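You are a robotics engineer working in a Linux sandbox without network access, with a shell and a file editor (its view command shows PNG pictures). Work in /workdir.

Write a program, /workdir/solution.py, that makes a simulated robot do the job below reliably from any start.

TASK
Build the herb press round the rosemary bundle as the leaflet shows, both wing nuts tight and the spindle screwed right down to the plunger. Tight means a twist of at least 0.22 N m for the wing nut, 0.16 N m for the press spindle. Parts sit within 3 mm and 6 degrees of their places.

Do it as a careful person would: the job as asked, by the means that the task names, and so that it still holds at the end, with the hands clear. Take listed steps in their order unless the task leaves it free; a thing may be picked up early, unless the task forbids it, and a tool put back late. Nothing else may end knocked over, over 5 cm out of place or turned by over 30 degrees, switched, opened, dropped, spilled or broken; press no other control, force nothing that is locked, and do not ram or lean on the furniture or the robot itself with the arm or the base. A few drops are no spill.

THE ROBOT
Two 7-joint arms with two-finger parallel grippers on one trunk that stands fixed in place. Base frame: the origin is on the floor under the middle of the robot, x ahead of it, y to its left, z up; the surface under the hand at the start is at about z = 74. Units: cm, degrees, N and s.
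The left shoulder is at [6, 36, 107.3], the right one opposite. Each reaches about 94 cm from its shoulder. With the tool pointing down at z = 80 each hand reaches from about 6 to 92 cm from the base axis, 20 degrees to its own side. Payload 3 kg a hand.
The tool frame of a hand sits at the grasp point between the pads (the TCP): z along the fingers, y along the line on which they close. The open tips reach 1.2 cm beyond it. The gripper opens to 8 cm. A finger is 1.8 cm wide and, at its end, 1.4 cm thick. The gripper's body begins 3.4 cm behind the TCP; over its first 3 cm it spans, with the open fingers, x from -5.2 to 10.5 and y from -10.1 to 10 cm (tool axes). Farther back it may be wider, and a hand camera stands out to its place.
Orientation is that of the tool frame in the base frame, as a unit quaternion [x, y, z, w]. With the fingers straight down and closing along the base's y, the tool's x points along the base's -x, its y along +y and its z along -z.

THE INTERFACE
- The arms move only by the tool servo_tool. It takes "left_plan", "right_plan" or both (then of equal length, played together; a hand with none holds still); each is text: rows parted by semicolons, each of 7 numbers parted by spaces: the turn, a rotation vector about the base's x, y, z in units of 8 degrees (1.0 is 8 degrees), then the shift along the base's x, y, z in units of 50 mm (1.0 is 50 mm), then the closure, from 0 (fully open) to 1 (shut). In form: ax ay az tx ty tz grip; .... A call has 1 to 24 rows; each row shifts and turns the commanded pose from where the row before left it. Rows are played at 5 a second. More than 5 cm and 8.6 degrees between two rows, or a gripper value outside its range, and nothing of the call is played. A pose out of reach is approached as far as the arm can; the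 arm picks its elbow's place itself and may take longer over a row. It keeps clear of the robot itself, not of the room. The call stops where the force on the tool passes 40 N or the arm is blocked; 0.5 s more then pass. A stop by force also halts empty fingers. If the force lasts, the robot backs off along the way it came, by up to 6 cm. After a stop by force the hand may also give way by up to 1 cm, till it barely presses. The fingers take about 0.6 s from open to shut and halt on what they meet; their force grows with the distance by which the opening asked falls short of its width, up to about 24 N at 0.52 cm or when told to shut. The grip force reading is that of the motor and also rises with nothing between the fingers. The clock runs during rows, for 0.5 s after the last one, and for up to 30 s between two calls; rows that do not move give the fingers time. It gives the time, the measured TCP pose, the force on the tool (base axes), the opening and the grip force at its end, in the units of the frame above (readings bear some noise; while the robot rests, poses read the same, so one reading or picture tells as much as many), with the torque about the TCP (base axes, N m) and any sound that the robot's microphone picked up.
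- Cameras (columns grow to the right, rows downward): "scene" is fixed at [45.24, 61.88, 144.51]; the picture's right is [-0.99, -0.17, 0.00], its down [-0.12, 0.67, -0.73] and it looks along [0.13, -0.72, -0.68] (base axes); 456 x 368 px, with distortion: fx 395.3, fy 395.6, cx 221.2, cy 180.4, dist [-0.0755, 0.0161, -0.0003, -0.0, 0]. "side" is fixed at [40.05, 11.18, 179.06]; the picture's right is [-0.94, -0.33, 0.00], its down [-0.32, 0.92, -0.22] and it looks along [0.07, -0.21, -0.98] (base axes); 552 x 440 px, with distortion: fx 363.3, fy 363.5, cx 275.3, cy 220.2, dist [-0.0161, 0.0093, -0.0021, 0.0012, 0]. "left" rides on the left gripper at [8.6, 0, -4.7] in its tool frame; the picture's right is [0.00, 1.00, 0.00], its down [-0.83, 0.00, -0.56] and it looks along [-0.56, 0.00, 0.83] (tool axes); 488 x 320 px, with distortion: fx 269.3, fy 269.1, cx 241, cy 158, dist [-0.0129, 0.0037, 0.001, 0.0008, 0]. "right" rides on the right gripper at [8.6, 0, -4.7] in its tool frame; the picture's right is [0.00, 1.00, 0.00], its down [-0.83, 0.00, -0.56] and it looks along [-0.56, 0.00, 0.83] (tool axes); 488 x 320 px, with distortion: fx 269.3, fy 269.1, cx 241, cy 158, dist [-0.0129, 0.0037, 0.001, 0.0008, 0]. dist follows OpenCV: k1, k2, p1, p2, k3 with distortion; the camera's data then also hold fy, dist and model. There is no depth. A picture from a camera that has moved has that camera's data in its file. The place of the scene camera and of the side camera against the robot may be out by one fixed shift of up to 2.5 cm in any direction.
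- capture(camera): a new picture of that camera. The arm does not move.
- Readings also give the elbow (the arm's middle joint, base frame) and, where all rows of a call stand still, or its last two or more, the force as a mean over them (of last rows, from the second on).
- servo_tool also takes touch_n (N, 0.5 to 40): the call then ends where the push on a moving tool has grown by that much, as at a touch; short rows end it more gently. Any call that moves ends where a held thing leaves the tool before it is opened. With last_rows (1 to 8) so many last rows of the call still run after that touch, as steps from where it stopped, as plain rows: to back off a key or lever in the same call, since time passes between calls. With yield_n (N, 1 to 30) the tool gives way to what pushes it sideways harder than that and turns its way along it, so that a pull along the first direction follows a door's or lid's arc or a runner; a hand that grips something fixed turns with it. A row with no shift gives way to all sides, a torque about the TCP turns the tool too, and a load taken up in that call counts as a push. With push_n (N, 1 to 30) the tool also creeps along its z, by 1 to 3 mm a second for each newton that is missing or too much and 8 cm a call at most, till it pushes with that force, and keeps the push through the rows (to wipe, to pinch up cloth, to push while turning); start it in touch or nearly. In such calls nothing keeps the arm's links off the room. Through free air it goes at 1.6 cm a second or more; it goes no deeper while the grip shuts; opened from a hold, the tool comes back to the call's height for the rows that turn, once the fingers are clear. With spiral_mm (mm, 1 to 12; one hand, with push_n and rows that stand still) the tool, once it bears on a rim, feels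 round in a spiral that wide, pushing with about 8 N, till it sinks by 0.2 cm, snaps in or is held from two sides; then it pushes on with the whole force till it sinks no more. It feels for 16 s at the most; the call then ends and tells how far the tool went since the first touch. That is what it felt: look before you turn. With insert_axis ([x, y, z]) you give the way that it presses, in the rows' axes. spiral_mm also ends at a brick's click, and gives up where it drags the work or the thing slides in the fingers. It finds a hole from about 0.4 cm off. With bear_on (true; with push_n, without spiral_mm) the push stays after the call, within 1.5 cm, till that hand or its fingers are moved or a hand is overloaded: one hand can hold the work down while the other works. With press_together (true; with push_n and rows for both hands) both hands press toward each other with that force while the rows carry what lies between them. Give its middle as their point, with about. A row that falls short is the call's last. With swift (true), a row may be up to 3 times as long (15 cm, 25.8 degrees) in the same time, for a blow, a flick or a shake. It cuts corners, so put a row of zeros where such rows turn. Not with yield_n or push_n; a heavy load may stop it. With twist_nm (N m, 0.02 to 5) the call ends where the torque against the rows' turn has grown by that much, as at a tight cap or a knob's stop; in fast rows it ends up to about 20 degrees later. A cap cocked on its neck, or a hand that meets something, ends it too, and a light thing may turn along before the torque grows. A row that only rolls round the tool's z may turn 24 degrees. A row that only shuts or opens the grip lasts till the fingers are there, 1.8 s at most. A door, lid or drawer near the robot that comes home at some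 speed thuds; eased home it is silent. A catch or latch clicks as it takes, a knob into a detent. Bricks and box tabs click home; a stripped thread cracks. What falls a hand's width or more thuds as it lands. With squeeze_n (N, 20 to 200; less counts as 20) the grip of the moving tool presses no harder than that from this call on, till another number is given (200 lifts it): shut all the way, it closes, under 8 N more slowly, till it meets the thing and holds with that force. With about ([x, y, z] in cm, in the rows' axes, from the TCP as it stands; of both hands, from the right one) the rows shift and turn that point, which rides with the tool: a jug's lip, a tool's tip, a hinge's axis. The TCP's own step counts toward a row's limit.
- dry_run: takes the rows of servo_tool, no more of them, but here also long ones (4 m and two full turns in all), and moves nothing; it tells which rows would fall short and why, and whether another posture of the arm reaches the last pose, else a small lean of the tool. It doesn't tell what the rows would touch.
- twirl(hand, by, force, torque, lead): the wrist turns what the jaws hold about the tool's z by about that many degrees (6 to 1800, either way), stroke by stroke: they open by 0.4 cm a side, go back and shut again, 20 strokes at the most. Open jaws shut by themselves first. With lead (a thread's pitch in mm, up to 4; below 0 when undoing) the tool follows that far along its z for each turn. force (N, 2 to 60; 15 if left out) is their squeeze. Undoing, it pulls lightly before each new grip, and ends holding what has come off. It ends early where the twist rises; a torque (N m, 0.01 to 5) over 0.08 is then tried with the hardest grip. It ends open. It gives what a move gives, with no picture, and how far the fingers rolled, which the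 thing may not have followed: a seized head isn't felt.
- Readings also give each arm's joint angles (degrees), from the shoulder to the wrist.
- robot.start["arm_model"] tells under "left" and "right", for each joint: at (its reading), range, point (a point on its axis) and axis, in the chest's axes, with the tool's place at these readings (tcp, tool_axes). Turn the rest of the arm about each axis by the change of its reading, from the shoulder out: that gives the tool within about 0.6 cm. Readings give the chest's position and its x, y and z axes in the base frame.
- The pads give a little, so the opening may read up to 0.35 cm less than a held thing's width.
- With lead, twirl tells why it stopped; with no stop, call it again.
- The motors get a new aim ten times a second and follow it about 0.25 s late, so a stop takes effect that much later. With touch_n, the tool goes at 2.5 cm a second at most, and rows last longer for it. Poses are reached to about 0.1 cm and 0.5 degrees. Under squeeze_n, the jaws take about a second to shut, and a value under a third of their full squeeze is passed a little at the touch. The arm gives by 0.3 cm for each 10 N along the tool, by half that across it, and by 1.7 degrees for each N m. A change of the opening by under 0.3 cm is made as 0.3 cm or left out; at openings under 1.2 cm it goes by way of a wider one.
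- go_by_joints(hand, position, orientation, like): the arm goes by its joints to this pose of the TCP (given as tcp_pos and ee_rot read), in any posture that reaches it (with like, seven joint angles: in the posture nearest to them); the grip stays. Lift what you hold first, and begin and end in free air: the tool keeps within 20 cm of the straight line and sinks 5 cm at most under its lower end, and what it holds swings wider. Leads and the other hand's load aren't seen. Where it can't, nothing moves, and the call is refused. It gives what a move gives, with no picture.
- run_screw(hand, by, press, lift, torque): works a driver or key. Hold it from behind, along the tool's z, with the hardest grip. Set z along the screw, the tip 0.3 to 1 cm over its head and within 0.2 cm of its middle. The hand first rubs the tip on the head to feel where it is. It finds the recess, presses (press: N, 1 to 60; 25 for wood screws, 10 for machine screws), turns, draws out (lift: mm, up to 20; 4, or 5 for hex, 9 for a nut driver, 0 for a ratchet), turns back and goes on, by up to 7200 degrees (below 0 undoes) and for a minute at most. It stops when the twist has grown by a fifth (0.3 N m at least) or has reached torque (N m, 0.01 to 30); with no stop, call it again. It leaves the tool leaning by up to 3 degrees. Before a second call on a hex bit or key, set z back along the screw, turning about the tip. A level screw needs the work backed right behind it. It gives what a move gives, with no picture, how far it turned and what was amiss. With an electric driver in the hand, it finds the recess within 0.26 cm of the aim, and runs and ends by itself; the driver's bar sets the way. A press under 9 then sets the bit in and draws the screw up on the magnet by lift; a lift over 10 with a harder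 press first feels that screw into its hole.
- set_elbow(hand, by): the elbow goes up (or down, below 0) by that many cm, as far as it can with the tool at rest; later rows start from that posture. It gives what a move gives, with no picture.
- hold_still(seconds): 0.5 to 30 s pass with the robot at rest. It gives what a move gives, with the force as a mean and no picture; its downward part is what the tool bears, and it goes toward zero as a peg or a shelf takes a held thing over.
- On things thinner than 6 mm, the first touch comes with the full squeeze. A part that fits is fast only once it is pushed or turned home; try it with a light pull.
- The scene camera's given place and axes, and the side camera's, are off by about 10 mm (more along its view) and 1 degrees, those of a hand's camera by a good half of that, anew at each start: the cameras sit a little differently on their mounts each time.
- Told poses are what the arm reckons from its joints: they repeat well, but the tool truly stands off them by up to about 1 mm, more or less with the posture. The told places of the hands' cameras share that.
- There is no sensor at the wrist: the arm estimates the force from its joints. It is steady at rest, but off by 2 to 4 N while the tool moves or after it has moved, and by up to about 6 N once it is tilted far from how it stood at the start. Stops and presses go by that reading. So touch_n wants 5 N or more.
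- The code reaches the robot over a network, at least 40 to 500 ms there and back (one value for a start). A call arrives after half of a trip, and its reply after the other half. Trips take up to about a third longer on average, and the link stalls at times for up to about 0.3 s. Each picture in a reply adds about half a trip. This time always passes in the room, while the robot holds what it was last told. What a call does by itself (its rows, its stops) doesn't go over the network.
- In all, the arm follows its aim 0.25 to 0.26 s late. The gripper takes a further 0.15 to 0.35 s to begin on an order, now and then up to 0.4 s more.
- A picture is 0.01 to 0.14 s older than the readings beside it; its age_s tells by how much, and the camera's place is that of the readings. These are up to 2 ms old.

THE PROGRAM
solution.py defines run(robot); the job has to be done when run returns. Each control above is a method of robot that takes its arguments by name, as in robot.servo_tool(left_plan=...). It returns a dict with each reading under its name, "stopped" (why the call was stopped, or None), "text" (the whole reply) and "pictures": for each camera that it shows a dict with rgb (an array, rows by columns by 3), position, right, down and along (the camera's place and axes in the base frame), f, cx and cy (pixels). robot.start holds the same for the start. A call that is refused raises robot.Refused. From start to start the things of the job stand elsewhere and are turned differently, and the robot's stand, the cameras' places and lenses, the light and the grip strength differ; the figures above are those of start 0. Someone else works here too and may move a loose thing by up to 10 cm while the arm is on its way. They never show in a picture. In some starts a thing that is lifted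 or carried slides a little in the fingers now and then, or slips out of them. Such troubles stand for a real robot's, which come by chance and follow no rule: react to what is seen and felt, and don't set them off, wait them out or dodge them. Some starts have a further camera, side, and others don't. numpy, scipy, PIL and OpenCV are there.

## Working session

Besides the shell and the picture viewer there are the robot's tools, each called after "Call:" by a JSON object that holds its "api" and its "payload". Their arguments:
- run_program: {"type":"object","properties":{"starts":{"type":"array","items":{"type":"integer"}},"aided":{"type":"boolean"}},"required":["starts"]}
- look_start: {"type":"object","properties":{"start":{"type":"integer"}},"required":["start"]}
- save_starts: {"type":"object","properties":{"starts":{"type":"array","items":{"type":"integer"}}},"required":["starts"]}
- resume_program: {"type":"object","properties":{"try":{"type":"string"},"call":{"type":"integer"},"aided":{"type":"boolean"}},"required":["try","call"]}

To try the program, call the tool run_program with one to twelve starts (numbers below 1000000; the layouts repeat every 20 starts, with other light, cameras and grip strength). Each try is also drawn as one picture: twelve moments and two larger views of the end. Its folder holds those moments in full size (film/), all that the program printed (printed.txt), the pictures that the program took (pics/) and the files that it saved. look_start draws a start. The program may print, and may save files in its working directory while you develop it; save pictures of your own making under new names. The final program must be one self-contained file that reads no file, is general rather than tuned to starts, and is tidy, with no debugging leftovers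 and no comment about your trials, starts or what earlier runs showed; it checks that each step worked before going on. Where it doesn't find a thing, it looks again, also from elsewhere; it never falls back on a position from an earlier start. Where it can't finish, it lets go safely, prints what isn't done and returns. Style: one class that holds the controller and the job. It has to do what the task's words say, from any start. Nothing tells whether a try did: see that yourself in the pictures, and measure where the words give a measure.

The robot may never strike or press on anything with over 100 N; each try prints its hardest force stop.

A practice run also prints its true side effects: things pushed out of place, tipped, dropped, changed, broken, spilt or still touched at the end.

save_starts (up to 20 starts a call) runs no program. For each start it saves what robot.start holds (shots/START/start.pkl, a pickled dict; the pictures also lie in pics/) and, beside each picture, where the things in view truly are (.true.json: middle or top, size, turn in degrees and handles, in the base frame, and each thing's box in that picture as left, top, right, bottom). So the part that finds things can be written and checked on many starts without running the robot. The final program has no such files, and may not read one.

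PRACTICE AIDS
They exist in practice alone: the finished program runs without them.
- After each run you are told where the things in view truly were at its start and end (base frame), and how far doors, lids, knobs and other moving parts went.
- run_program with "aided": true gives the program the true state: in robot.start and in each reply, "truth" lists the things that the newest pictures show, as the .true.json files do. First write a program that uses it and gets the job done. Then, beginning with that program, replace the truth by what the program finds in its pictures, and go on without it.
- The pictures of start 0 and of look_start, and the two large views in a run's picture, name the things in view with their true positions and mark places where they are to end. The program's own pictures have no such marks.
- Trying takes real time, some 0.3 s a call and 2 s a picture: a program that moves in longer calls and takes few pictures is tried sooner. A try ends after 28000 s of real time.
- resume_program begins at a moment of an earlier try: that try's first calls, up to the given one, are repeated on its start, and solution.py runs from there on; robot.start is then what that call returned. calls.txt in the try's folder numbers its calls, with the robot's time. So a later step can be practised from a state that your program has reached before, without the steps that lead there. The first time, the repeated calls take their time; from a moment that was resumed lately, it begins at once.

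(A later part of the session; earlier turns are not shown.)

```bash
cd /workdir && awk 'NR>=275 && NR<=362 {d=$2-p; printf "%s (+%.1f)\n",$0,d} {p=$2}' runs/043_start1003/calls.txt | column -c 200; ls runs/043_start1003/pics | tail -70 | tr '\n' ' '; cat mkresume.py; cat dev/log.py; cat dev/zresume.py | head -60
```

```text
295_right.json 295_right.png 301_right.json 301_right.png 304_right.json 304_right.png 312_right.json 312_right.png 317_right.json 317_right.png 323_right.json 323_right.png 330_right.json 330_right.png 337_right.json 337_right.png 341_right.json 341_right.png 347_right.json 347_right.png 350_right.json 350_right.png 390_right.json 390_right.png 392_right.json 392_right.png 395_right.json 395_right.png 398_right.json 398_right.png 400_right.json 400_right.png 402_right.json 402_right.png 406_right.json 406_right.png 413_right.json 413_right.png 418_right.json 418_right.png 425_right.json 425_right.png 429_right.json 429_right.png 435_right.json 435_right.png 438_right.json 438_right.png 501_right.json 501_right.png 503_right.json 503_right.png 505_right.json 505_right.png 509_right.json 509_right.png 515_right.json 515_right.png 520_right.json 520_right.png 529_right.json 529_right.png 533_right.json 533_right.png 591_right.json 591_right.png 593_right.json 593_right.png 595_right.json 595_right.png """mkresume.py RUN:CALL:KIND[:held] ... -> dev/zresume.py"""
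import sys,base64,zlib
from lab2 import *
states={}
for a in sys.argv[1:]:
    run,call,kind,*held=a.split(':'); call=int(call); L=Log(run)
    t=[float(l.split()[1]) for l in open(L.dir+'/calls.txt') if l.split()[0]==str(call)][0]
    after=next(r for r in L.raw if r['n']>call) if not held else [r for r in L.raw if r['n']<=call][-1]
    states[t]=dict(bias=L.d['bias'],mounts=L.d['mounts'],white=L.d['white'],leaflet=L.d['leaflet'],parts=after['parts'],kind=kind,hand=after['hand'],held=after['held'] if held else None)
blob=base64.b64encode(zlib.compress(pickle.dumps(states))).decode()
open('dev/zresume.py','w').write('''

import base64, zlib
STATES = pickle.loads(zlib.decompress(base64.b64decode(%r)))
def build(self):
    s = STATES[min(STATES, key=lambda t: abs(t - self.now['time_s']))]
    self.bias, self.mounts, self.white, self.working = s['bias'], s['mounts'], s['white'], s['hand']
    for kind, at, mounted in s['parts']:
        c = s['leaflet']
        part = make_part(kind, at.copy()) if kind != 'leaflet' else Record(**{**c, 'solids': [Record(**x) for x in c['solids']]})
        part.score, part.mate = 1.0, self.parts[0] if mounted else None
        self.parts.append(part)
    self.closure = {h: 0.0 if self.width(h) > 7.8 else 1.0 if self.now[h + '_finger_force'] > 6 else 1 - self.width(h) / 8 for h in HANDS}
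    self.aim = {h: shifted(self.measured(h), -self.bias[h]) for h in HANDS}
    done = sum(p.mate is not None for p in self.parts)
    self.undone = list(ORDER[done:])
    first = min((p for p in self.loose() if p.kind == s['kind']), key=lambda p: apart(p.pose, self.aim[s['hand']]))
    for count, (kind, target) in enumerate(list(zip(ORDER, self.places()))[done:]):
        loose = [part for part in self.loose() if part.kind == kind]
        part = max(loose, key=lambda part: part.score + 0.2 * part.pose[2, 2])
        if count == 0:
            part, part.score = first, float(s['held'] is not None)
            if s['held']:
                h = s['hand']
                self.aim[h] = self.measured(h)
                self.load = Record(part=part, hand=h, grip=GRIPS[kind][0], held=s['held'][1], taken=self.aim[h])
                part.pose = goal_pose(target, bearing(part.pose[:, 0]) - bearing(goal_pose(target)[:, 0]))
        self.install(part, target)
        self.undone.pop(0)
        if count == 0: break
HerbPress.build = build
traced('build')
''' % blob)
print({t:(s['kind'],s['hand']) for t,s in states.items()})


import resource, os, re, pickle, time, traceback, functools
LOG = Record(f=None, depth=0, views=[], truth={}, t0=time.time(), tag='')
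TRUE = {'base':'press base','pan':'drip pan','disc':'drain disc','tube':'sieve tube','bundle':'rosemary bundle','plunger':'red plunger','crossbar':'wooden crossbar','sleeve':'black sleeve','nut':'wing nut','spindle':'press spindle'}
def P(*a):
    LOG.f.write('  '*LOG.depth+' '.join(str(x) for x in a)+'\n'); LOG.f.flush()
def r2(v,n=2): return '['+' '.join(f'{x:.{n}f}' for x in np.ravel(v))+']'
def err(part):
    l=LOG.truth.get(TRUE.get(part.kind),[])
    s=f'{part.kind} {r2(centre(part))} tilt {angle_between(part.pose[:3,2],Z):.1f} sc {part.score:.2f}'
    if not l: return s
    t=min(l,key=lambda t:np.linalg.norm(centre(part)-t['centre']))
    return s+f" ERR {r2(centre(part)-t['centre'])} ttilt {t['tilt']} yaw {bearing(part.pose[:,0]):.0f}/{t['yaw']:.0f}"
def tl(h,T):
    l,y=swing_twist(T); return f'{h[0]} {r2(T[:3,3],1)} lean {np.linalg.norm(l):.0f} roll {wrist_roll(h,T)[0]:.0f} str {stretch(h,T):.0f}'
def brief(x):
    if isinstance(x,Record):
        if hasattr(x,'kind'): return err(x)
        if hasattr(x,'grip') and hasattr(x,'tool'): return f'way({tl(x.hand,x.tool)} glean {x.grip.lean} at {r2(x.grip.tool[:3,3],1)} cost {x.cost:.1f})'
        if hasattr(x,'mate'): return f'on {x.mate.kind} {r2(x.offset[:3,3],1)}'
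        if hasattr(x,'image'): return f'view{x.no}'
        return '.'
    if isinstance(x,np.ndarray): return r2(x[:3,3]) if x.shape==(4,4) else r2(x)
    if isinstance(x,list): return f'list{len(x)}'
    if isinstance(x,(float,np.floating)): return f'{x:.2f}'
    if isinstance(x,tuple): return ''
    return str(x)
def wrap_method(name,enter=True):
    f=getattr(HerbPress,name)
    @functools.wraps(f)
    def g(self,*a,**k):
        if enter: P(f'> {name}',*[brief(x) for x in a],f't={self.now["time_s"]} n={LOG.n} r={time.time()-LOG.t0:.0f}')
        LOG.depth+=1
        try: r=f(self,*a,**k)
        finally: LOG.depth-=1
        extra=''
        if name in('confirm','find','let_go','screw_down') and hasattr(a[0],'kind'): extra=err(a[0])
        if name=='measure_load': extra=err(self.load.part)+f' held {r2(self.load.held[:3,3])} ax {r2(self.load.held[:3,2])} x {r2(self.load.held[:3,0])} {LOG.fit/.7:.2f} {LOG.rates[-1:]}'
        if name=='stroke': extra=r2(self.load.part.pose[:3,3])
        if name=='lower': extra=f'left {self.aim[a[0]][2,3]-a[1]:.2f}'
        if name=='confirm': extra+=f' rate {LOG.rates[-1]}'
        if name=='follow_press': extra=err(self.part('base'))+f' fit {LOG.fit:.2f}'
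        if name=='first_look': extra=''.join('\n    '+err(p) for p in self.parts)
        if name=='follow_press': extra+=f' basescore {self.part("base").score:.2f}'
        if name in('confirm','measure_load'): LOG.rates=[]
        P(f'< {name}' if enter else f'- {name} '+' '.join(brief(x) for x in a[:2]),'=',brief(r),extra)
        return r
    setattr(HerbPress,name,g)
for n in 'first_look find look_closer look_round survey grasp put insert let_go set_down make_room centre_bundle install screw_down bring_base_near'.split(): wrap_method(n)
for n in 'is_fast confirm follow_press measure_load plan lower stroke wanted_shift'.split(): wrap_method(n,False)
LOG.rates=[]; LOG.n=0; LOG.fit=0
_rate,_fit,_call,_snap,_reach=rate,fit_pose,HerbPress.call,HerbPress.snap,HerbPress.in_reach
def rate(*a,**k):
    r=_rate(*a,**k); LOG.rates.append(round(float(r),2)); return r
def fit_pose(*a,**k):
    LOG.fit=_fit(*a,**k); return LOG.fit
def note(r):
    if r.get('truth'):
        T={}
        for t in r['truth']: T.setdefault(t['name'],[]).append(t)
        LOG.truth.update(T)
def call(self,control,**k):
    r=_call(self,control,**k); LOG.n+=1; note(r)
    if control=='set_elbow': P(f". {LOG.n} elbow {k['hand']} {r[k['hand']+'_elbow']} q={r2(r[k['hand']+'_joint angles'],0)} t={r['time_s']}",[l for l in r['text'].split('\n') if not re.match(r'(time_s|left_|right_|chest|truth|\w+ joints allow)',l)])
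    if control=='servo_tool':
        h='left' if 'left_plan' in k else 'right'; n=self.now
        extra=[l for l in n['text'].split('\n') if l and not re.match(r'(time_s|left_|right_|chest|truth|\w+ joints allow|\w+ hand: (played|all))',l)]
        opts={a:b for a,b in k.items() if 'plan' not in a}; rows=k[h+'_plan'].count(';')+1
        if opts or r['stopped'] or rows==1 or any('heard' in l or 'reach' in l for l in extra):
            P(f". {LOG.n} {h[0]}{rows} {opts or ''} p={n[h+'_tcp_pos']} F={n[h+'_ft_force']} M={n[h+'_moment'][2]} w={n[h+'_gripper_width']} g={n[h+'_finger_force']} q={r2(n[h+'_joint angles'][2:],0)}",'STOP' if r['stopped'] else '',' | '.join(extra).replace("the commanded pose now lies on the row's line, as far along as the tool got",'')[:330])
    return r
def snap(self,hand):
    v=_snap(self,hand); v.no=len(LOG.views)
    LOG.views.append(dict(pic={k:(cv2.imencode('.png',x)[1] if k=='rgb' else x) for k,x in self.now['pictures'][hand].items()},hand=hand,width=self.width(hand),truth=self.now.get('truth'),n=LOG.n,t=self.now['time_s'],
        parts=[(p.kind,p.pose.copy(),p.mate is not None) for p in self.parts],held=self.load and (self.load.part.kind,self.load.held.copy())))
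    return v
def in_reach(self,hand,*tools):
    r=_reach(self,hand,*tools); LOG.n+=1
    if not r: P('  unreachable',tl(hand,tools[-1]))
    return r
_look=HerbPress.look
def look(self,hand):
    before=[p.score for p in self.parts]; v=_look(self,hand)
    for p,b in zip(self.parts,before):
        if p.score<b: P('MISSED',f'view{v.no}',err(p))
    return v
HerbPress.call,HerbPress.snap,HerbPress.in_reach,HerbPress.look=call,snap,in_reach,look
_init=HerbPress.__init__
def init(self,robot): _init(self,robot); LOG.press=self
HerbPress.__init__=init
def traced(name):
    f=getattr(HerbPress,name)
    def g(self):
        try: return f(self)
        except Exception: P(traceback.format_exc()[-900:]); raise
    setattr(HerbPress,name,g)
traced('build'); traced('finish')
_run=run
def run(robot):
    LOG.f=open('out.txt','w'); note(robot.start)
    try: _run(robot)
    except Exception: P(traceback.format_exc()); print('CRASH',traceback.format_exc()[-300:])
    finally:
        s=LOG.press; P('end',s.now['time_s'],'real',round(time.time()-LOG.t0),s.undone)
        print('t',s.now['time_s'],'real',round(time.time()-LOG.t0),'MB',resource.getrusage(resource.RUSAGE_SELF).ru_maxrss//1024)
        pickle.dump(dict(views=LOG.views,bias=s.bias,mounts=s.mounts,white=s.white,leaflet=[{**vars(p),'solids':[vars(x) for x in p.solids]} for p in s.parts if p.kind=='leaflet'][0],parts=[(p.kind,p.pose,p.mate is not None) for p in s.parts]),open('log.pkl','wb'))


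import base64, zlib
STATES = pickle.loads(zlib.decompress(base64.b64decode('eJzs3Xl0TWfj//0Q8zzPQxKJxBSJmKdzERQhNauxDWKMWcwlqDmKW9RQWlU1pKixVSUJJeZ5pqiiLdWahxb1GPZn7/t+n7Z3v89av/V8f+upP7qal5Njn733+1z7nJNcV0yq2UfTpfB48eftuIDXTH/PkBd/nv9/bKpOPSIGxr38v6jIroPiYvP0ie7db1jgm537DogM7B0dNahHxIABEcPiYjO9OSCyc98+AwcNiO48KG5WXGzql7eMi03bp8urm8yKC/MYHxeaolPcxLhmcQFhKcI8x8d1TxebusugYf0iX3xLyq6V4yZPevW3nrEpqseFh4c3fPb8z8v/hHkMius0OTRf0trNx36487nrVtpFG3LHrkmM+S60/GKfNYlxz/86NvWAHt26D4rrnrZ7hhf/WvdM//5v5Xr+3TH1a71/emJiYsy8lkcPN16eGLNheZGFFTa6Xnx3dGya3n2j+wx6+Yi7p3K/k1RhqSa8vJuYFQF7mnj6DHSdfpLx2/vvXk+sfLbU3o/OXEqcUDVVodm/e5needakvfbspuvLxFzNykzr57qxL+7Yu290dm2tUaXRudzrE8fOGzQuVb0Q17FyzQutfP59JQNbR2aYft0VO7rc3OPrsyd5/OWfWy83t3v+v9rCwrkb7BlnYl1Ry3yOlB19PdFnSFjU7puXEn9/ejZpUBEvk+3TVfEPfr/pajel99PRNWe4KiZHttpYtbkr7lnNIh/UOeoq8HreX1pUjnGlDsm4rOXz79vrVSFj0ZjrrsrrN9YPPpz5b21hdGzqId17DIr8s/354qBkf37YyzuHvXvuPzromQ6mKRea5axX6HtNM4T+2WN/cW8Vn9/2yoWCoY0qZAt9a/yT2q+2Im1UZETXqMhBr87kXj36dIlzLDbNwL5RPboMjOvw8q/TdO4b1Td6QJw2PTZ1v6iIzpF/cEo5+1qP+a/3iYdH2va5QoovnVndun3in+27/7zdf/vzal8/bzWic6//E5vJ2+t+ErGZMX9rM9MMiOjSI3pg3Gvy5xv+/Mnk375OOTwornvq54elc0RUxIDnTwwvz5HKf32OhKZL7lop4Op71ZPiJjy/1fM7CY7r3q57x9B0SXVT1M50PsS8cs9uEf3iXnPdsv6ttH2jB0X16PNHh9czLOWr/RbERzKnT45xSQ1DzH9+XezV1zFVzcvHmbZP3wG9I6IG/g/u+VZitaG3u13O/osrx47ATNmunHBZXyfq61f33Ldr14GRg/7wnq1nOd3jm5vzNDzvVc7e0lcnysDnBbh/c+MRqcI8X25X7Um9PDyOXbvY+usOt1zdsns+OvxBNXM0yy9rpg+5sOWLC4c8P4lNZ+h1r5wqUz46l5uXPrPrTO4lhdw84w/nto/o4ePmb186NvdGTHE3v31uX58Oc0u6eZeTX9c5+Fmgm/f+scO0DzsHu/nwN073ql4zxPays+pXqRK8zbX8qz5L8k8tZ3uAf7rjXoM8zKkiqc8/OOXcT4adI3IFnshqUo99P/dxX8dj1g6JL/x+XlP+anD42v5BtvePWdtwSVhRkzxjRubCb5e1/fNl0dG5RxUzvq23jjqVx9n+wOn/2vlGK38ztvD1mzPXlLY9fvBnuRcEljIXL+eJaNSwlO2+HfdHXkxT1tSIDz2a5koJ2w8vvtd2Zt9gM79fv9BtbwfY/m4eT8/17ULMo4oLN4zI62972JTsnx5/rYJp+XSPX8W1fran/71o8wchlcz6rx+8d6uhr+3J/QMf5/WqYrJNKZbu0yvOcRxZ4Ov2yXermD5NmgyLHOVte+LSDRuWpK1s9uV5+3rRfF62pwxZmmlcwYqm2ebmX2zoXNj2OolzukSULW8yv7ZqXok5BWyfEDZ5iyu0nNl3LM3ID/bmtX3fqeG5irQOMhPfeqtjzt+d87Dg7tOnH50obVw/f2kmBeewfcG3X03a+DTA/HK3eL3f9mSxvfCvH1Qe4OdnBmc+m+FKUHrbP8s+9sfAxt7m++LTDh2Y42l7xxZ7g05dK2BWxsQE9H362O6l0/gZM5pUyWkmrf9+be19Tkc7olZ9Oyt7WvPW/JCf3+hy0vbg6j/EFNj+i0vdxXedP2f56ipmeEKaiXVafGN3R1d3dHVHV3d0dUdXd3R1R1d3dHUnD0F3cnYnZ3dydidnd3J2J2d3cnYnZ3dydidnd3J2J2d3cnYnZ3dydidnd3J2J2d3cnYnZ3dydidnd3J2J2d3cnYnZ3fycujuxlfBlWISKhnvPkU7/Bp01u6Oru7o6o6u7ujqjq7u6OqOru7o6k5eGd3JS6A7eUZ0J2d3cnYnZ3dydidn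d3J2J2d3cnYnZ3dydidnd3J2J2d3cnYnZ3dydidnd3J2J2d3cnYnZ3dydidnd/Kd6E4egu4Cs+852fpgBbOrcOWQ1ZlP293R1R1d3dHVHV3d0dUdXd3R1R1d3cmrozs5u5OzOzm7k7M7ObuTszs5u5OzOzm7k7M7ObuTszs5u5OzOzm7k7M7ObuTszs5u5OzOzm7k7M7ObuTszs5u5OzO3l5dNev61uDy14IMX0ONEnf+foJuzu6uqOrO7q6o6s7urqjqzu6uqOrO7lBd3J2J2d38jHoTj4A3cnZnZzdydmdnN3J2Z2c3cnZnZzdydmdnN3J2Z2c3cnZnZzdydmdnN3J2Z2c3cnZnfxNdCfvjO7k7E5eAd2t++ph7rS/BJtcb/e4mHfXMbs7urqjqzu6uqOrO7q6o6s7urqjqzt5HXQnL4nu5JnQnZzdydmdnN3J2Z2c3cnZnZzdydmdnN3J2Z2c3cnZnZzdydmdfVzQnZzdydmdnN3J2Z2c3cnZnZzdydmdvd/QnbwiurvuXaTX1sdlzZbSYzfu//iI3R1d3dHVHV3d0dUdXd3R1R1d3dHVnbwBupOzOzm7k7M7ObuTszs5u5Ozu58sZ3dydidnd3J2J2d3cnYnZ3dydidnd3J2J2d3cnan/cbu5OxOzu7k7E7O7uTsTs7u5JXQXd/9jeKjCpY2yZsq5PVMccjujq7u6OqOru7o6o6u7ujqjq7u6OpO3hjdydmdnN3J2Z2c3cm/QHfysuhO/imvMy3343Wm5W7XmZa7XWda7nadabnbdab2J68zLXe7zrTc7TrTcrfrTMvdrjMtd7vOtJzdab8VQnfyhehOXgTdydegOzm7k7M7+zxEd/LK6O7e4BHXClYLMLnydfs6avNeuzu6uqOrO7q6o6s7urqjqzu6uqOrO3lTdCdnd3J2J2d3cnYnZ3dydidnd/ctZ3dydidnd3J2J2d3cnYnZ3dydidnd3J2J2d3cnan/cbu5OxOzu7k7E7O7uTsTs7u5FXQ3VDv+IB9bX1NxJC5fU8OTLa7o6s7urqjqzu6uqOrO7q6o6s7urqTt0J38lLoTp4Z3cnZnZzdydmdnN3J2d0wy9mdnN3J2Z2c3cnZnZzdydmdnN3J2Z2c3cnZnZzdab+xOzm7k7M7ObuTszs5u5PvQnfyqujuyb7T3YYP9zKrT+4paMpst7ujqzu6uqOrO7q6o6s7urqjqzu6upO3RXdydidnd3J2J2d3cnYnZ3dydvfUcnYnZ3dydidnd3J2J2d3cnYnZ3dydidnd3J2J2d32m/sTs7u5OxOzu7k7E7O7uTsTl4N3aX6OUt48/L5zZNeD6Y3P/CV3R1d3dHVHV3d0dUdXd3R1R1d3dHVnbwjupOzOzm7k49Fd6ktH4ju5OxOzu7k7E7O7uTsTs7u5OwujeXsTs7u5OxOzu7k7E7bw+7k7E7O7uTsTs7u5OxOzu503N9Cd/Iu6E7O7uQ10F2m2lH71w7Mbt4r2ebH4ma93R1d3dHVHV3d0dUdXd3R1R1d3dHVnbwTupOzOzm7k7O7zJazOzm7k7M7ObuTszs5u5OzOzm7y2I5u5OzOzm7k7M7ObvT9rA7ObuTszs5u5OzOzm7k7M7HXd2J2d3cnYnr4nuAgJnzfbq6mneOjpkzL3IT+zu6OqOru7o6o6u7ujqjq7u6OqOru7k3dCdvDS6K2F5FnQnZ3dydidndyUtZ3dydidnd3J2V8pydidnd3J2J2d3pS1nd7o9u5OzOzm7k7M7PV52J2d3cnan48Lu5OxOzu7k7E7n1W50J3ehO4/tff51o/hF1+Ca93dHBY6xu6OrO7q6o6s7urqjqzu6uqOrO7q6k/dCdyktZ3epLGd3aS1nd+ktZ3cZLXcb7yxnd1ktZ3fZLWd3OS1nd7ktZ3d5LWd3BSxnd4UsZ3eFLWd3BS1nd/ksZ3d5LGd3uSxndzksZ3fZLGd3WSxnd5ksZ3cZLGd3Ou7sLrXl7M7TcnaXwnKD7t56/MulvZUfJrbv+luVkQvnVVd3dHVHV3d0dUdXd3R1R1d3dHVHV3fyvujuTcvZnZzddbSc3cnZXQfL2Z2c3bW3nN3J2V07y9mdnN21tZzdydldG8vZnZzdydmd7p/dydmdtp/dydmd9g+7035md3J2p+PI7uTsTucJu5OzO52HtdDdomPVBy0vnDHpt42VovJeW2V3R1d3dHVHV3d0dUdXd3R1R1d3dHUnH4ju5OzuQ8vZnZzdydmdnN19YDm7k7M7ObuTs7uFlrM7ObuTszs5u1tgObvT7dmdnN3J2Z2c3enxsjs5u5OzOx0Xdidnd3J2J2d3Oq/Ynbw2utuda9tX0a/nTu<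 truncated 42214 characters >cKaC7S+Ft12xtlSI0b/54NCtw+352OHQ+mXdx4caC77K1W3mHnt+1cy+NW7I8DDjQNEl8wcWsn12+7GrGl8OMzKMqPFD0872PNpaesTJmndCjfLnD3lXWGvPkW0nb+Xo8GuI0a5O93o5M9ieoev5zkaO8kb80gwfXqtvz4Vadw9vK+4XZAwqVP79T8JLWD5mRGr+3yuVNY6eaXWlwd5ilu/OtqnXydcDjQqLx7bO0sVeWNxrxtLUr9qWMib3WLdne4Yi9v4JmFV8et+Sxs0KP9YYNrOQfVyxJn7AgNF+Rv1H2VdVqVjQ8sM14vY1neFjfJFczef23vyWl0k4U79zq2KG55guU5d3sTtaunz7Y7+RhYxO9RM8umTMa3nkzkXLzyzNZ3WnHgejO7q6o6s7urqjqzu6uqOrO7q6o6s7+S50J6+N7uRb0Z08Et3Jf0B31hxEd9b3YXQnz4PurDmC7qwFptGdvD66k2dBd/KO6E5eC91Zxw/oTr4N3cnd6M5ayBvdyWPQnXwcupPvQXfybOjO2j/ozjquQHfyo+hOHoTu5MvRnTzK7K5kyleVE1Z7Wj3eT3mxkH2TYwvLvrQsl8Pz7btWdfuQAg4/uqPi63ENijt8T9uooDkf+Tm8XMtz4UMeBjg8vumYyJbtyzj82htlo6vsDnL4koAuiyYUCnV4UvDedtkXhVnevFHK4l1FH7tWHJm7aWdO2+dmTFkbc8bLWDbsPe+4wfbzRK/INcH7eB6jXr0Jx3vsDrE8+YSxeaRR2IiZFRKfNre8fT44KiL2/aY+Ro2rh10NY4MtbzHjzUlrxvkblSMH39lWN8jyKau6Lrq8pZQRMrHEkhCfcpbv3Tliq++tMkbpkztazbtnz80sp6YfaRkQbPiU654j93f23PR7//j9XUGhRsEhObd/MM+ej8aHP3lcSA0zvL9bF3s71p6P7T66mSNj+3DDq0irMh3r2XNw6MzHhYv9VtHwfPfJqUM+Ja312mcuylK66rTKxm+bF06Jue9neWiFVXvn1q5i3PWqG7P+O3t+5S2dmDLqy0rGtVY3HgTMt+fX/SKfre+Su6Kxu1mZFsHXi9vHCbkmLq03sIKx5V6/bTmm23Nqc+bhc0LSQo3V07YF3KxV2PLIexf8So8pbyyo9MqkA9cL2HPzzF6vG43KGVOONLmbND2f5Sm71t/eUCzQGB77eeuE6DyWj0ya80Pc5ZLGoHyXt8f+ksvyRrNHb6+z3tfY071L05UVsluvu1+2k02LeRQzli177Nd3XBbLF59ZVnLFjPzGmCtTb4WftjsqtXbw3ephuYybTRuOuN7lD5d8bPZp42ZM9bS6U4+Zt//X7ujqjq7u6OqOru7o6o6u7ujqjq7u5J3QnXwxupPXQXfy7ejOOh9Ed/KW6E7+MbqTf4/u5F7oTu6P7uQ10Z38H+hOPgzdyWehO3kYurPOm9Cd/AG6s85/0Z38a3Qnr4HurLmJ7uT/RHfyD9GdvAm6kwegO/lSdCcvg+6s4xOzuxdrgPbp3a3Xn65z+em/LFOZK0eGDCc3ZHv9YsBZK9/Kgca45WnJW9p4f9LzRMRDh8/76Y2T/wjJZNALGkefNK6VzeE7G5T3Tizr7fAPhvRdWLRifodXWbqu8qc1Cjv8ztEHu3K+WtzhLUbOWRET6Ovw8ELJAzIG+zs89+qzrm1hAQ6/XsfjlSGVSzv8uzT/g1Uiyzj8i/61Z911lXP46Kxd3lkTE+zw9gvGBfd6PcTh84o2G5JvSajDc/x84Uy/pWEOH7Z2QMzBLys4PNOR0u22BobbPrpY//Jtjrn21Cm0ru1++/GFx5fuNNPznmvaJi+vPwba3vN44qd5C3oYbcs+/sfnJWxvcm3tr61XvmKUmn19fdQ39vYUyNBhVaMFuYwb2c9kPdPLdi+v7u1je+Y1Ng7f3354ftt/zfNenhkRBY0Rt1I2lthm/32vFxu8c4tnUeO1jmuzuzuFWmMqrfTIgWf3lTByH1nY8e3stl8ouDOvx15fY+2koH4Zu4dYfrrYt9c/SfI3YvrmLFHrK/uw5ajf3tSA6QHG0aa3d4/MYvv+0gfmbhxW2ugacWTAP1vYhzM7go4Mer3j09e7yCa/TEvswxl32IlGJ18rZ0x4MnNfzH37cGZD5bSyPcsHG4XPDxs8urbtayJ/9HySJ8RYkfp2qdQE+7JB43nv9do1NNT6+MjaHvPjo32TSsW9Gm57/UUDXm3VoYLRru8rZceNtA+Lvl3yMNy/Wbhxu+m1I7sO2IdF0csG+1x7taIxMuL7D17xtd29/HG29dUqGXmKJgXX7VPKOsypviru0bDgykbik4QTE5IDLN+8JsPFOj5VjMrnB47+LoftFdeNPJg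zT4SRmtoqLFs7+zBqzYZMycczVzVaLKuRVn+Fv+XBX435cv7DqsbPk3zGT3psH141i3nQZVreasaQvp6V9tWz/VTN2CF7fKsaWZtdPJtjlq/l7Vx3JnuGRBizI76Nf+OKj+XnqvddUK16FSOo6PKIKVVtf6fajfV9X69sxD0p9u383PblhKtVen77RfNKxuep5338V9uXE3pVunrqTMeKRsqkpYMWNrQP025X6HYzf99w40LT3vsDrtuHaQNCL3k2jKtgZC5aKXDJRPtywsPgTgVGTwwzAs//OjywrH05YVi582W3TA816i9zH1u6y76c4Nl4+9CL9UKMHn3HhJTrYh/WZWmwLbFp52BjckT9scsz57U/Fnht8+7tI8oZK5/kPhO80NvyfNEbboXOKmMcSj1WeVWt3Jb7RCUVnLu+tPFLkchi7bfntLxs1ZWu7PsDjPLLUvd0fJLN8vIVl3UecsXfGBrReGjn6l6WVw9ZPOlyJj9jS2pauW7vv2wfhpddsK5FCR/jcdNuJ9/dYM+F+LrVN07sV9Soc/7uhF53Mlo+z6iYuesXBY1s5zPEnnvbPmxcXjmoSUxaXmPKkwKHL/1gz511QSXn+3jnNgKLhoRfb3rH8rm1I04/muRlvNk3vuSFOVctXxUWODjpgYfx5rLN525MtedaXGRo0NHt910ZJieOulIg1fJNbxhTirU87dIc1Dgd8ceE2xszX66uOUjXHKRrDtI1B+mag3TNQbrmIF1zkK45SNccpGsO0jUH6ZqDdM1BuuagY3+ac5CuOUjXHKRrDsr7YA5ah1GYg/L+mIPyVpiD8sKYg/LsmIPy3zEH5TcxB+VnMQfllzAHrcdjDlofL2AOWh+zYA7KUzEHrdMUzEH5JsxB+VrMQetwGHNQfgBzUN4Ac1C+G3PQuqyFOShPwRy0Dv8xB63TBcxBeSXMQXkS5qC8POagvDnmoDwNc9A6zcIclJ/HHLROTzEH5dcwB+W9MQfldzAH5QMxB+WPMAflcZiD1uk15qB1eoo5KPfGHJQXwByU+2EOWpcVMQfloZiD1mVFzEHr8i3moPwjzEF5IuagfBXmoHwj5qB1mQFzUL4Bc1A+CXNQftucg89PH7P0b9+rS6e/dwL54tdNV4Y//ZXu/1vce0f5bLl+OpKcKch3xPxpU6pHDrrV5XzuX1zpnu7/gb7F9OR0T/f/BP9P+36e7v93/h/y/S3d0z19Dqb7/zp/dgIZ2z4+U5/e/Tr9yeljpnqZdPoYPaJA0Q/iJ4664RrfL2tc4WqpyfoenLTleNuDg5sbprv0OP35jLnXth5bH2L82+/pIxr/N39uP+7FZ6U9u73zTo8/21bP0drSgj7PT7v9rbvzv7hsU/b5p63dP3r6mK6tu7aLzrLlwMdxvZOjjIQxT58iPnPHHr1j33E+cYPWmf/lJHrciPRPYdM/hU3/FDb9U9j0T2HTP4VN/xQ2/VPY9E9h0z+FTf8UNv1T2PRPYf9//RRWNwO5fDSlc+gfBY2orEcazp769RbdDISum4HQdTMQum4GQtfNQOi6GQhdNwOh62YgdN0MRN4ONwORl8PNQOTZcTMQ+UjcDOSK6f1wMxA5F+OWczFuORfjlnMxbjlv5i/nzfzlvJn/VdN5M385b+Yv58385byZv5w389f28Gb+ct7MX86b+cu5GLeci3HLuRi3nItx63V/GzcDkb+Dm4HIv8HNQOQ1cBOe3fGVvOeH5zYaHvjj5JBHSVZ3dHVHV3d0dUdXd3R1R1d3dHVHV3fyjuhOzu7k7E7O7r4znd3J2Z2c3cnZnZzdydmdnN3J2d0e09mdnN3J2Z2c3cnZnbaH3cnZnZzdydmdnN3J2Z2c3el1Z3dydidnd/IodPfW6MZD/A96GMnlGx3csH2h1R1d3dHVHV3d0dUdXd3R1R1d3dHVnbwLupMHobuWpudAd3J2J2d3cnbXynR2J2d3cnYnZ3etTWd3cnYnZ3dydtfGdHanx7M7ObuTszs5u9Pfl93J2Z2c3el1YXdydidnd3J2p/fVLnQnd6G7s+O+n1rq5xMur2MBnVZ9MtTqjq7u6OqOru7o6o6u7ujqjq7u6OpO/i66O2c6u/vJdHZ3yXR2d9l0dnfVdHZ33XR2d8N0dnfLdHZ3x3R2d890dvfAdHb3q+ns7rHp7O5309ndb6azu4ems7v7prO7u6azu9ums7ubprO7X0xnd9dMdxxnms7u9Lqzuwums7vzprO7H0030J1RZ+uK8NUPkx/1zXl7WuQs62aPdHVHV3d0dUdXd3R1R1d3dHVHV3fy3ujOZTq7k7O7KNPZnZzd1TCd3cnZXXXT2Z2c3UWazu7k7K6a6exOzu6qms7u5OxOzu70/OxOzu60/exOzu60f9id9jO7k7M7vY7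sTs7u9D5hd3J2p/dhTXTXpsqD4RHXs7p/CFp3Ouu+lVZ3dHVHV3d0dUdXd3R1R1d3dHVHV3fy/uhOzu5am87u5OxOzu7kjuNM0x3HmaY7jjNNdxxnms7uWprO7uTsTs7u5OzuLdPZnR7P7uTsTs7u5I7jTNMdx5mmO44zTWd3el3YnZzdydmdnN3pfcXu5LXQ3Z4LYxPKpeRzt3kztEOpJxut7ujqjq7u6OqOru7o6o6u7ujqjq7u5IPQnTwY3clzoju547qK6Y7rKqY7rquY7riuYrrjuorpjusqpjuuq5juuK5iOrvbbTq7k7M7ObuTszu547qK6Y7rKqY7rquY7riuYrrjuorpjusqpjuuq5jO7vS6szs5u5N/i+7k0ejuSkjey5snFnMH1B7VPbGe2+qOru7o6o6u7ujqjq7u6OqOru7o6k4+FN3J2Z2c3clH8fzO9P7oTs7u5OxOzu7k7E7O7uTsTs7ufjad3cnZnZzdydmdnN1pe9idnN3J2Z2c3cnZnZzdydmdXvf26E7eCd3J2Z08Bt1lqrG/eMCXfu5iHX5JXPvZDqs7urqjqzu6uqOrO7q6o6s7urqjqzv5B+hOzu7k7E7O7uTsTs7u5OxOzu48TWd3cnYnZ3dydidnd3J2J2d3cnYnZ3dydidnd3J2p/3G7uTsTs7u5OxOzu7k7E7O7uS10V3eDvm/7TGllDvf8JZp/zy/y+qOru7o6o6u7ujqjq7u6OqOru7o6k4+Gt3Jy6M7eS50J2d3cnYnZ3dydidnd3lMZ3dydidnd3J2J2d3cnYnZ3dydidnd3J2J2d3cnan/cbu5OxOzu7k7E7O7uTsTr4b3cnroDu/sW36rYst6842e0f+wyF7re7o6o6u7ujqjq7u6OqOru7o6o6u7uTj0Z2c3cnZnZzdydmdnN3J2Z2c3fmazu7k7E7O7uTsTs7u5OxOzu7k7E7O7uTsTs7u5OxO+43dydmdnN3J2Z2c3cnZnZzdyV9FdxWWLyj2uFV598hTBQJvb91vdUdXd3R1R1d3dHVHV3d0dUdXd3R1J5+E7uTsTs7u5OxOzu7kXKxNzsXa5FysLcx0LtYmZ3dydidnd3J2J2d3cnYnZ3dydidnd3J2J2d32m9crE3OxdrkXKxNzsXa5OxOzu7k7E7+Grqb3/XueV+fMPcf3ffG/Hr+oNUdXd3R1R1d3dHVHV3d0dUdXd3R1Z38Y3QnZ3dydidnd3J2J2d3cnYnZ3dydidnd3J2J2d3cnYnZ3dydidnd3J2J2d3cnYnZ3dydidnd3J2J2d3cnYnZ3dydid/Hd3pP8N9/9HI9h5eR6zu6OqOru7o6o6u7ujqjq7u6OqOru7kn6I7eQi6k+dGd3J2J2d3cnYnZ3dydidnd3J2J2d3cnYnZ3dydidnd3J2J2d3cnYnZ3dydidnd3J2J2d3cnYnZ3dydmdtJ7qz9j+6Wz2p2uRumSu574+NiPMKPWZ1R1d3dHVHV3d0dUdXd3R1R1d3dHUnn4nu5OxOzu7k7E7O7uTsTs7u5OxOzu7k7E7O7uTsTs7u5OxOzu7k7E7O7uTsTs7u5OxOzu7k7E7O7uTsTs7u5OzO2k50J6+P7qrMa9sx+8PK7r75f5np3fyE1R1d3dHVHV3d0dUdXd3R1R1d3dHVnXwuupOzOzm7k3+I7uSx6E7O7uTsTs7u5OxOzu7k7E7O7uTsTs7u5OxOzu7k7E7O7uTsTs7u5OxOzu7k7E7O7uQd0J28M7qzthPdyRugu21JIyLWXIlwX1uYuLHw0JNWd3R1R1d3dHVHV3d0dUdXd3R1R1d38kR0J2d3cnYnZ3dydidnd3J2J2d3cnYnZ3dydidnd3J2J2d3cnYnZ3dydidnd3J2J2d3cnYnZ3dydidnd3J2J2d31naiO3lDdFdnZ2L2ZmnV3F3DWx72W5BmdUdXd3R1R1d3dHVHV3d0dUdXd3R1J1+C7uSh6E7uje7k7E7O7uTszvq66E7O7uTsTs7u5OxOzu7k7E7O7uTsTs7u5OxOzu7k7E7O7uTsTs7u5OxOzu7k7E7O7uR70J38DXS371jquYffV3dfSMlxq+yuM1Z3dHVHV3d0dUdXd3R1R1d3dHVHV3fy5ehOzu7k7E7O7uTsTs7urK+L7qztRHdydidnd3J2J2d3cnYnZ3dydidnd3J2J2d3cnYnZ3dydidnd3J2J2d3cnYnZ3dydid/E901v3J54+ztUe7QwHNjCj04a3VHV3d0dUdXd3R1R1d3dHVHV3d0dSdfje6sx6M7ObuTszs5u5OzO+vrojs5u5OzO/kBdCf/CN3J66M7uRe6k3+D7uTD0J3cje7knuhOXhvdyceiO/kedCdnd3J2J2d3cnYnZ3dydmdtJ7qTN0J3vePG1JnXynD3vlF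9WjGvc1Z3dHVHV3d0dUdXd3R1R1d3dHVHV3fydehOHobu5HnQnZzdydmdnN3J2Z2c3cnZnZzdydmdnN3J2Z2c3cnZnZzdydmdnN3J2Z2c3cnZnZzdydmdnN3J2Z2c3cn3ojt5Y3SX9HLBsNtNarqXb/gs0bfYeas7urqjqzu6uqOrO7q6o6s7urqjqzv5JnQnZ3dydidnd3J2Z31ddCdnd9b2ozs5u5OzOzm7k7M7ObuTszs5u5OzOzm7k7M7ObuTszs5u5OzOzm7k7M7ObuTszs5u5M3QXf3pywtEtOglvvKsNtrAkJ/srqjqzu6uqOrO7q6o6s7urqjqzu6upNvRXdydidnd/LR6E4+AN3J2Z2c3cnZnZzdydmdnN3J2Z2c3cnZnZzdydmdnN3J2Z2c3cnZnZzdydmdnN3J2Z28I7qTd0F3cnYnb4ruqhWOfOnTOtHuwNoN3GWiL1jd0dUdXd3R1R1d3dHVHV3d0dUdXd3JU9CdnN3J2Z2c3cnZnZzdydmdnN3J2Z2c3cnZnZzdydmdnN3J2Z2c3cnZnZzdydmdnN3J2Z2c3cnZnZzdydmdnN3J2Z28GbqLS9xz85Irxt052xf7gptftLqjqzu6uqOrO7q6o6s7urqjqzu6upPvRHfyCuhOnhfdydmdnN3J2Z2c3cnZnZzdydmdnN3J2Z2c3cnZnZzdydmdnN3J2Z2c3cnZnZzdydmdnN3J2Z2c3cnZnXwfupM3R3cpQe1OVq1a2514yCMtrNslqzu6uqOrO7q6o6s7urqjqzu6uqOrO/ludCdnd3J2J2d3cnYnZ3dydidnd3J2J2d3cnYnZ3dydidnd3J2J2d3cnYnZ3dydidnd3J2J2d3cnYnZ3dydidnd3J2J2+B7jJvuLFzYoU67h9ntr1aaejPVnd0dUdXd3R1R1d3dHVHV3d0dUdXd/J96E7O7uTsTs7u5OxO/n8qu/N4KNf+geNCJSLZtYixF9kqWZr7srWRsrVwVJQIlRq0KLQhpNR0QkfJCZEk0mlhbpQlW4ooewsiRYUUHc+g675ev2ue50f6R2/3a3zdzWeu8U/f+1h30LWw7qDfxLqDrox1Bx3vDjreHXS8O+h4d9Dx7qDj3UHHu4OOdwcd7w463h10vDvoMlh30K9g3UGXxbqDnoF1Bx3vDjreHfV8w7qDvvFXd8cND0TV7pKl9rAslfZPYzBkwUWDsh3uc+Q4PEVfdvHPEk7P0fPmOXuQxuHPlhY/o6nIc/g73TlxWTWc/m2J1+6VJxU4nH/JY8N6HUUOl1ksJbD7DafTJhvZxbO7hn5p1bXqDn9ZEOxXLNJlirxuVvL0Ppoc6Pq8tnLxNOTSXTdNuYrkgJVb7emAcvT4m3IyDgt40MDdps3mTyKRX4z4547EDHkw266NT3Q98tot2V1ymfIgsHRX4R+zkEto5Smob1AArUZ9xxOb0M9rx134x9JBBbD63mGjnnjkzKoSpskVRZC2kHdYzxV51bWnZZYmSkA0ISz7+ALkIr7VvPbtSuDAbNFD5d3oPluveGXoEqYMGiNjdCXvII+UavL20lABxny0vq0HkFd2vEn1q1IBSf7JGSmGyKfTSJrALFUwvU/Tq5cLecW6B53DPipgr8c9dXoBej5EBGRl9D5TBjWviQ/Bp5CvTUs/1KGuDAw2Fl1/tga5cOMN46ZTSiCuwnLHbBHkzwWS+Kta2a8XZjXyLjXoeXhOP/55kZEicH/o+DotBrnNztiY7FgFUKHVenlgM3LRqCjn29/lwaLrnn8YyyOvKTw/P9FOHkTL9EqHt6Mu/uyL+BJzmwZ+Mv1qX9xAvl4h9MEZQRpwFuC5MM8LuYTNyWMndsqB4qOh1jsXIX91NHD1wQJZALuDexP0se5wh93hDrvDHXaHO+wOd9gd7rA73GF3uMPuoMdi3UFvwLqDPhvrDroD1h30aKw76K+w7qBLYd1B34B1B/1PrDvoL7DuoIth3UG3xbqDfh7rjtqng3UHXQjrDnol1h30s1h30K2w7qh9KFh30Kux7qAzse6g22HdQRfHuqP2CmHdQY/CuoO+EeuO+vfFuoNe/6u7slSlxKFN4tQesf1WF3lZOaIAJMkc3rVXmsPvXJWwbgqZy+FillOZypWyHG5pzjPcXE/j8JCVwzuj2hU4PN9ssHrdVyUOHzT+RkwbVuHwJeBrSh7/Ag43Sd91anOrGuUFjMMdx7jFwF5R3nwDbeTGDtF6hXWSIM435odUAHqcB8Z3T03LnA0qXmnq9JeiPYNL51e9sgibB34aFnlUSSF/yTcgVnxbDqjFOV5Ld0F7Bi8enpLTESsPHHh6G05noD2DNj1iLgKhiiB0R6i4xzDaJzhzu7yguq8yuPdE1nKlBfKKWq0sS2dV8F7tnyDFaHQuh5s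DRy/LBUDi7BqSuw2dp6tJy8nn9NWB2de335q1kU/RcbyZqaQBvNcf0swJQOejc1VWivspTRB/X3hnTBk6v4wEc/z9ArTAszlJV/dLI//LKfiWdYcW4ApcVme7A51HOcqB9UZfNcHCt1Ui2pnoHGHVfxZy/qEBNi93N5/BhZzL7e0OILQQhCdzneiyQOeCcW81S4amBg5ILzx4XgftGQwKLJT4uXg+qGm271xTjvYMlky/t7t+lQrQTgx24HNFewb5o5ML7zsqgQjPO2X5XLPR/VG8JBO1VwH0aL9ediQG7Rlk3g739T1JAxbfBW/pLkJ7BquX+VfYRsuC66S+7JdytGdQldlsscN+LuAJco1MdUUdJafmD9GOSQMXCya36yQxyg0KElKbk8Wp7mCPh7DucIfd4Q67wx12hzvsDnfYHe6wO9xhd7jD7qAXY91BN8O6g56DdQfdAOsOeh3WHXUOYt1Rr8NYd9BFse6ocwTrDnoE1h10C6w76HxYd9C3Yd1Re6+w7qj3D1h30FlYd9Bzse6gc2PdUfvdsO6gh2DdQS/DuoM+HeuOuj9Yd9T7Cqw76DVYd9R+Maw76KlYd9R+sV/dKeTdX8JM56F67M97km5t/YOwqb02f0qKMIeLV3Tp5ftJcnjN40Wr/NfIcHiZI10t9gyNwxdseqPjN6DI4eG2QQabnFQ5vGvtfBPdEjUOT1J0TQiV1uTwDPXyzYIJaC/wequ8xOI5Q8TNF1fuFcxAfmVSXqZpMz9IObJPxP8QehyTm8KhIi9Fgbl56EvPErRPmXwFHhwDs4DpJY3wxitoz6/08aU+B21lwbIP1YSlD9rzuyF63enbIfJgicGhr6zVaM/v2VtuCR3ZSkAjbF6Shiza51teEJgj91kVKNc/to/rQ+cmX0PUi02K6kB2gbvQzFJ0btIOvuwvVtMEUn4z8o/GofMRnHjH3VqoBURK7/h88UHn4+YzPUKTnHQA/2x71W3m6Bw8HDM0a+7gIsDjMdxQJYv27cYk8CnrXVgCBh9cO2vaj/bnamrfKr9ipgt6+VebZpWi80tM+e+84zcWgy777m+KV9H51T/7YpbrzEWgxE51g/pHGfQ+QTgs2Xy/NsjuY7CEotA59WByQKxGoyZIv8BS7DFG+3AN+lppykELQfziaaeffZRE52ZzOX+31QJw9oVNb0YU2m+bV5z15e5cFRDgc9mBaSJK+bGM2Dr/DgVwQLwj3+eTMOVWf53MX54lB8rcXW3TtAWpf3fa9HrbudxzQUrKEG1vCB/lic0pCjejJUBQZ+RnnSbUkVLmoV5DLWHQY2sZ+NEV7Z8NFrwQEh3JQ3VH7SXM/7/d4Q67wx12hzvsDnfYHe6wO9xhd7jD7nCH3VF7IbHuqH2CWHfQl2PdUftAse6o3wex7qBvwrqDfg7rDvpTrDtqLyTWHXR5rDvoRlh31D5NrDvoR7DuoF/CuoOuhXVH/d6EdQf9G9Yd9fsv1h30h1h30Jdh3VHnJtYd9EdYd9BPYN1Bt8G6g66IdQc9GesOuirWHfX+5Fd3TG+m84UTAlyjH+GTGdv27HNhriB6IPjudNnPYDoyw3l3OXm7MC3DJzvvOeDCYLpNdeM35zrJdJsezLRmqphPYv/hNucJZrqv4+biOmWiiS+6XKICQlIbyWy4KBi+cMJFrCOD+LhlOTJVwnmdnRgu/+U78JrzBsHHD+SNoZ+Pba4ilwn2V/F5fCLr1W/pxT0uYhlZ+zz60GsFTOM+jTjxfobx6HWqZyTvP13eSm/58MVvQJs7N22gVuP9zDbW/ZNuq9pTL9O5tw4MDw93Ey8ynys2B1gDrv/3o4cYmfdUMDOc39Nlh7es8x6nfdvHG/nP042yw12nSdM9f0vLDneTSwcdava9SaPL5K38rmpmBf49MuqEzrqm0etWcD1vlPTYz/pLjGnlkKAPPhZdisiY4kcnmW/9k2rS6P09w6Mjh81z8Pr+GyML7Nvp6jbBmfNfvR684VFAdOY9vHgwvJvoWHE857JIIT2dTDwaEGoFLHWzR5xsvdoyep3vz6GvRUdu0xckvtQfmgNyP+bw1hfd/Zte5fCt5pJeEUucMTazQXKdWs3EZ3b3Y48zzqiSc46Ghx3vJk4xBPxn6ReS8EEysl86Pj+0HvxyAl4Hvx59pSunNkvjf4zSM3Zd4MRvL4+X0+7xbuvDwD3pJtM/ERFus3ibuGvIW9sHBbYIFbNyJ58M+fLVCmxNnzvihG6s++h1UYUmwv4Kr+kH4+UCIj25c3U/73UrexbAmqE0c/mq+W9YdbU/Rm+rZaF8omnbxGYNYc/Ku30nY9t4wyo1Gs/rYD945InItgY5BlHyz1bD+oonLJM01fAjfVbAa8fSVraT5blg9Dqd7w+U2xPq6IanG8o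kbbhzPzTMjDkuVEKPMG8ZcPmzjrXl/NDosBJ0ncza4YkPO8XZZ/d2z3FfGVa4XW5uZz+8SNCmtzkJDLI6iRHqovyEVez6ZYvNNyuQGJ084oRn49h1lS88Z/o73acfndl0+QV73G/65gY5kk/oF6a6XNW6cp8VoTf2lD3z4lx9goXNhMed6uXps9vVZd94855z73gqbd5FTFsb4D2nrZHQetMi06tYyjr4oc5gZN4WMOpkg0bn6HWxgU1tidw36aIqxyxL2fOui6gcsNheSverDr1ZLZZMj9Efm5dg8u+JD7ed+HPB28d53JtLZkVqrvnWRkjO7vC+vLKNsPKU8JrXks16LPJ19OYW1LSPOHkpZ+y6pzxDbtcCK+npHe9Hb67EY7MAndRKunTFxrWrTR+yTj/8d3TYrjj2sL9xc6cwPF1cfMcdt33Xto4i026iZ/JcNe/FpURB2rGwzt5QVnFH3qr3m6zA46E5I04e+HWdQJDG4WZ/Jn1r2OTnbyNG/juL7Wu7giLpeqIlBwJVI1kJP8fubW6swKLf6Mxdg2fcly9e1etvuK53EULSRk9i/RqIHCnFz++8L7P6beQku89Yg/PXwIiTQYNJo9f9O+j11aMgl153+Eprx1b53AxHrSxRMovu0CFWKpX4gCV0d2zUkriEd8t/4yWBb9u+PQyGs9O4z9vU/iWV4p+ryNgypX41t0/U6228+j31kRP4lxPwOvj1v7X8fbPYJ/D/GkTcfmm4WaLdhAeeyvDaOZHXBVZ+u4lfcCeR2C5Y6ze5lqgKEN14fUc9cVJB7/v57+tA29lJ94QTKomQiO+BZkfriUcVbUoeNz6QZZ4Jcg2Zxrn2PzvPx6Q1kxtyAgouBnYStzNSUrMrK4mXJV55clW/cT7s9vEeb9Y/Zvge3RjfQogdMaNXPLIhhB3jTxis/0DuSe488zhwLTCabyMuwf677TLpgZtSB0gzP2Ulm/gW0vy26dyHjxbn3t3Q5WihvJ8UXyOqUcd+EthO/aw9dGkr6bbfcUj+w8SPXcvxn7e6brbLOzsLSL/4oqlcwd1k98MTfPJr7cnBH0EzL75fB85OK+ZlO5ETnihTyb4uc7XTO127LeSj9CV7yHkg90TpOn9/R3siruSqjMKqLaTsK1Hf7+yRDRl9T8u1J/byxR7VxV1tEvsN6+jNdV/I/tTdlj2fu8bIZxP4KYZHP7rJY7v2Dv94s8Jwe2kL4LUTfAi/z2DYrhHPht/13hqffwiRT/pjf5daFlUydv0PLTOFlv6eX95DBpaNfAwQ+Nz/7acIYvr4LPwPHYCwAg==')))
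def build(self):
    s = STATES[min(STATES, key=lambda t: abs(t - self.now['time_s']))]
    self.bias, self.mounts, self.white, self.working = s['bias'], s['mounts'], s['white'], s['hand']
    for kind, at, mounted in s['parts']:
        c = s['leaflet']
        part = make_part(kind, at.copy()) if kind != 'leaflet' else Record(**{**c, 'solids': [Record(**x) for x in c['solids']]})
        part.score, part.mate = 1.0, self.parts[0] if mounted else None
        self.parts.append(part)
    self.closure = {h: 0.0 if self.width(h) > 7.8 else 1.0 if self.now[h + '_finger_force'] > 6 else 1 - self.width(h) / 8 for h in HANDS}
    self.aim = {h: shifted(self.measured(h), -self.bias[h]) for h in HANDS}
    done = sum(p.mate is not None for p in self.parts)
    self.undone = list(ORDER[done:])
    first = min((p for p in self.loose() if p.kind == s['kind']), key=lambda p: apart(p.pose, self.aim[s['hand']]))
    for count, (kind, target) in enumerate(list(zip(ORDER, self.places()))[done:]):
        loose = [part for part in self.loose() if part.kind == kind]
        part = max(loose, key=lambda part: part.score + 0.2 * part.pose[2, 2])
        if count == 0:
            part, part.score = first, float(s['held'] is not None)
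            if s['held']:
                h = s['hand']
                self.aim[h] = self.measured(h)
                self.load = Record(part=part, hand=h, grip=GRIPS[kind][0], held=s['held'][1], taken=self.aim[h])
                part.pose = goal_pose(target, bearing(part.pose[:, 0]) - bearing(goal_pose(target)[:, 0]))
        self.install(part, target)
        self.undone.pop(0)
        if count == 0: break
HerbPress.build = build
traced('build')bash: column: command not found
```

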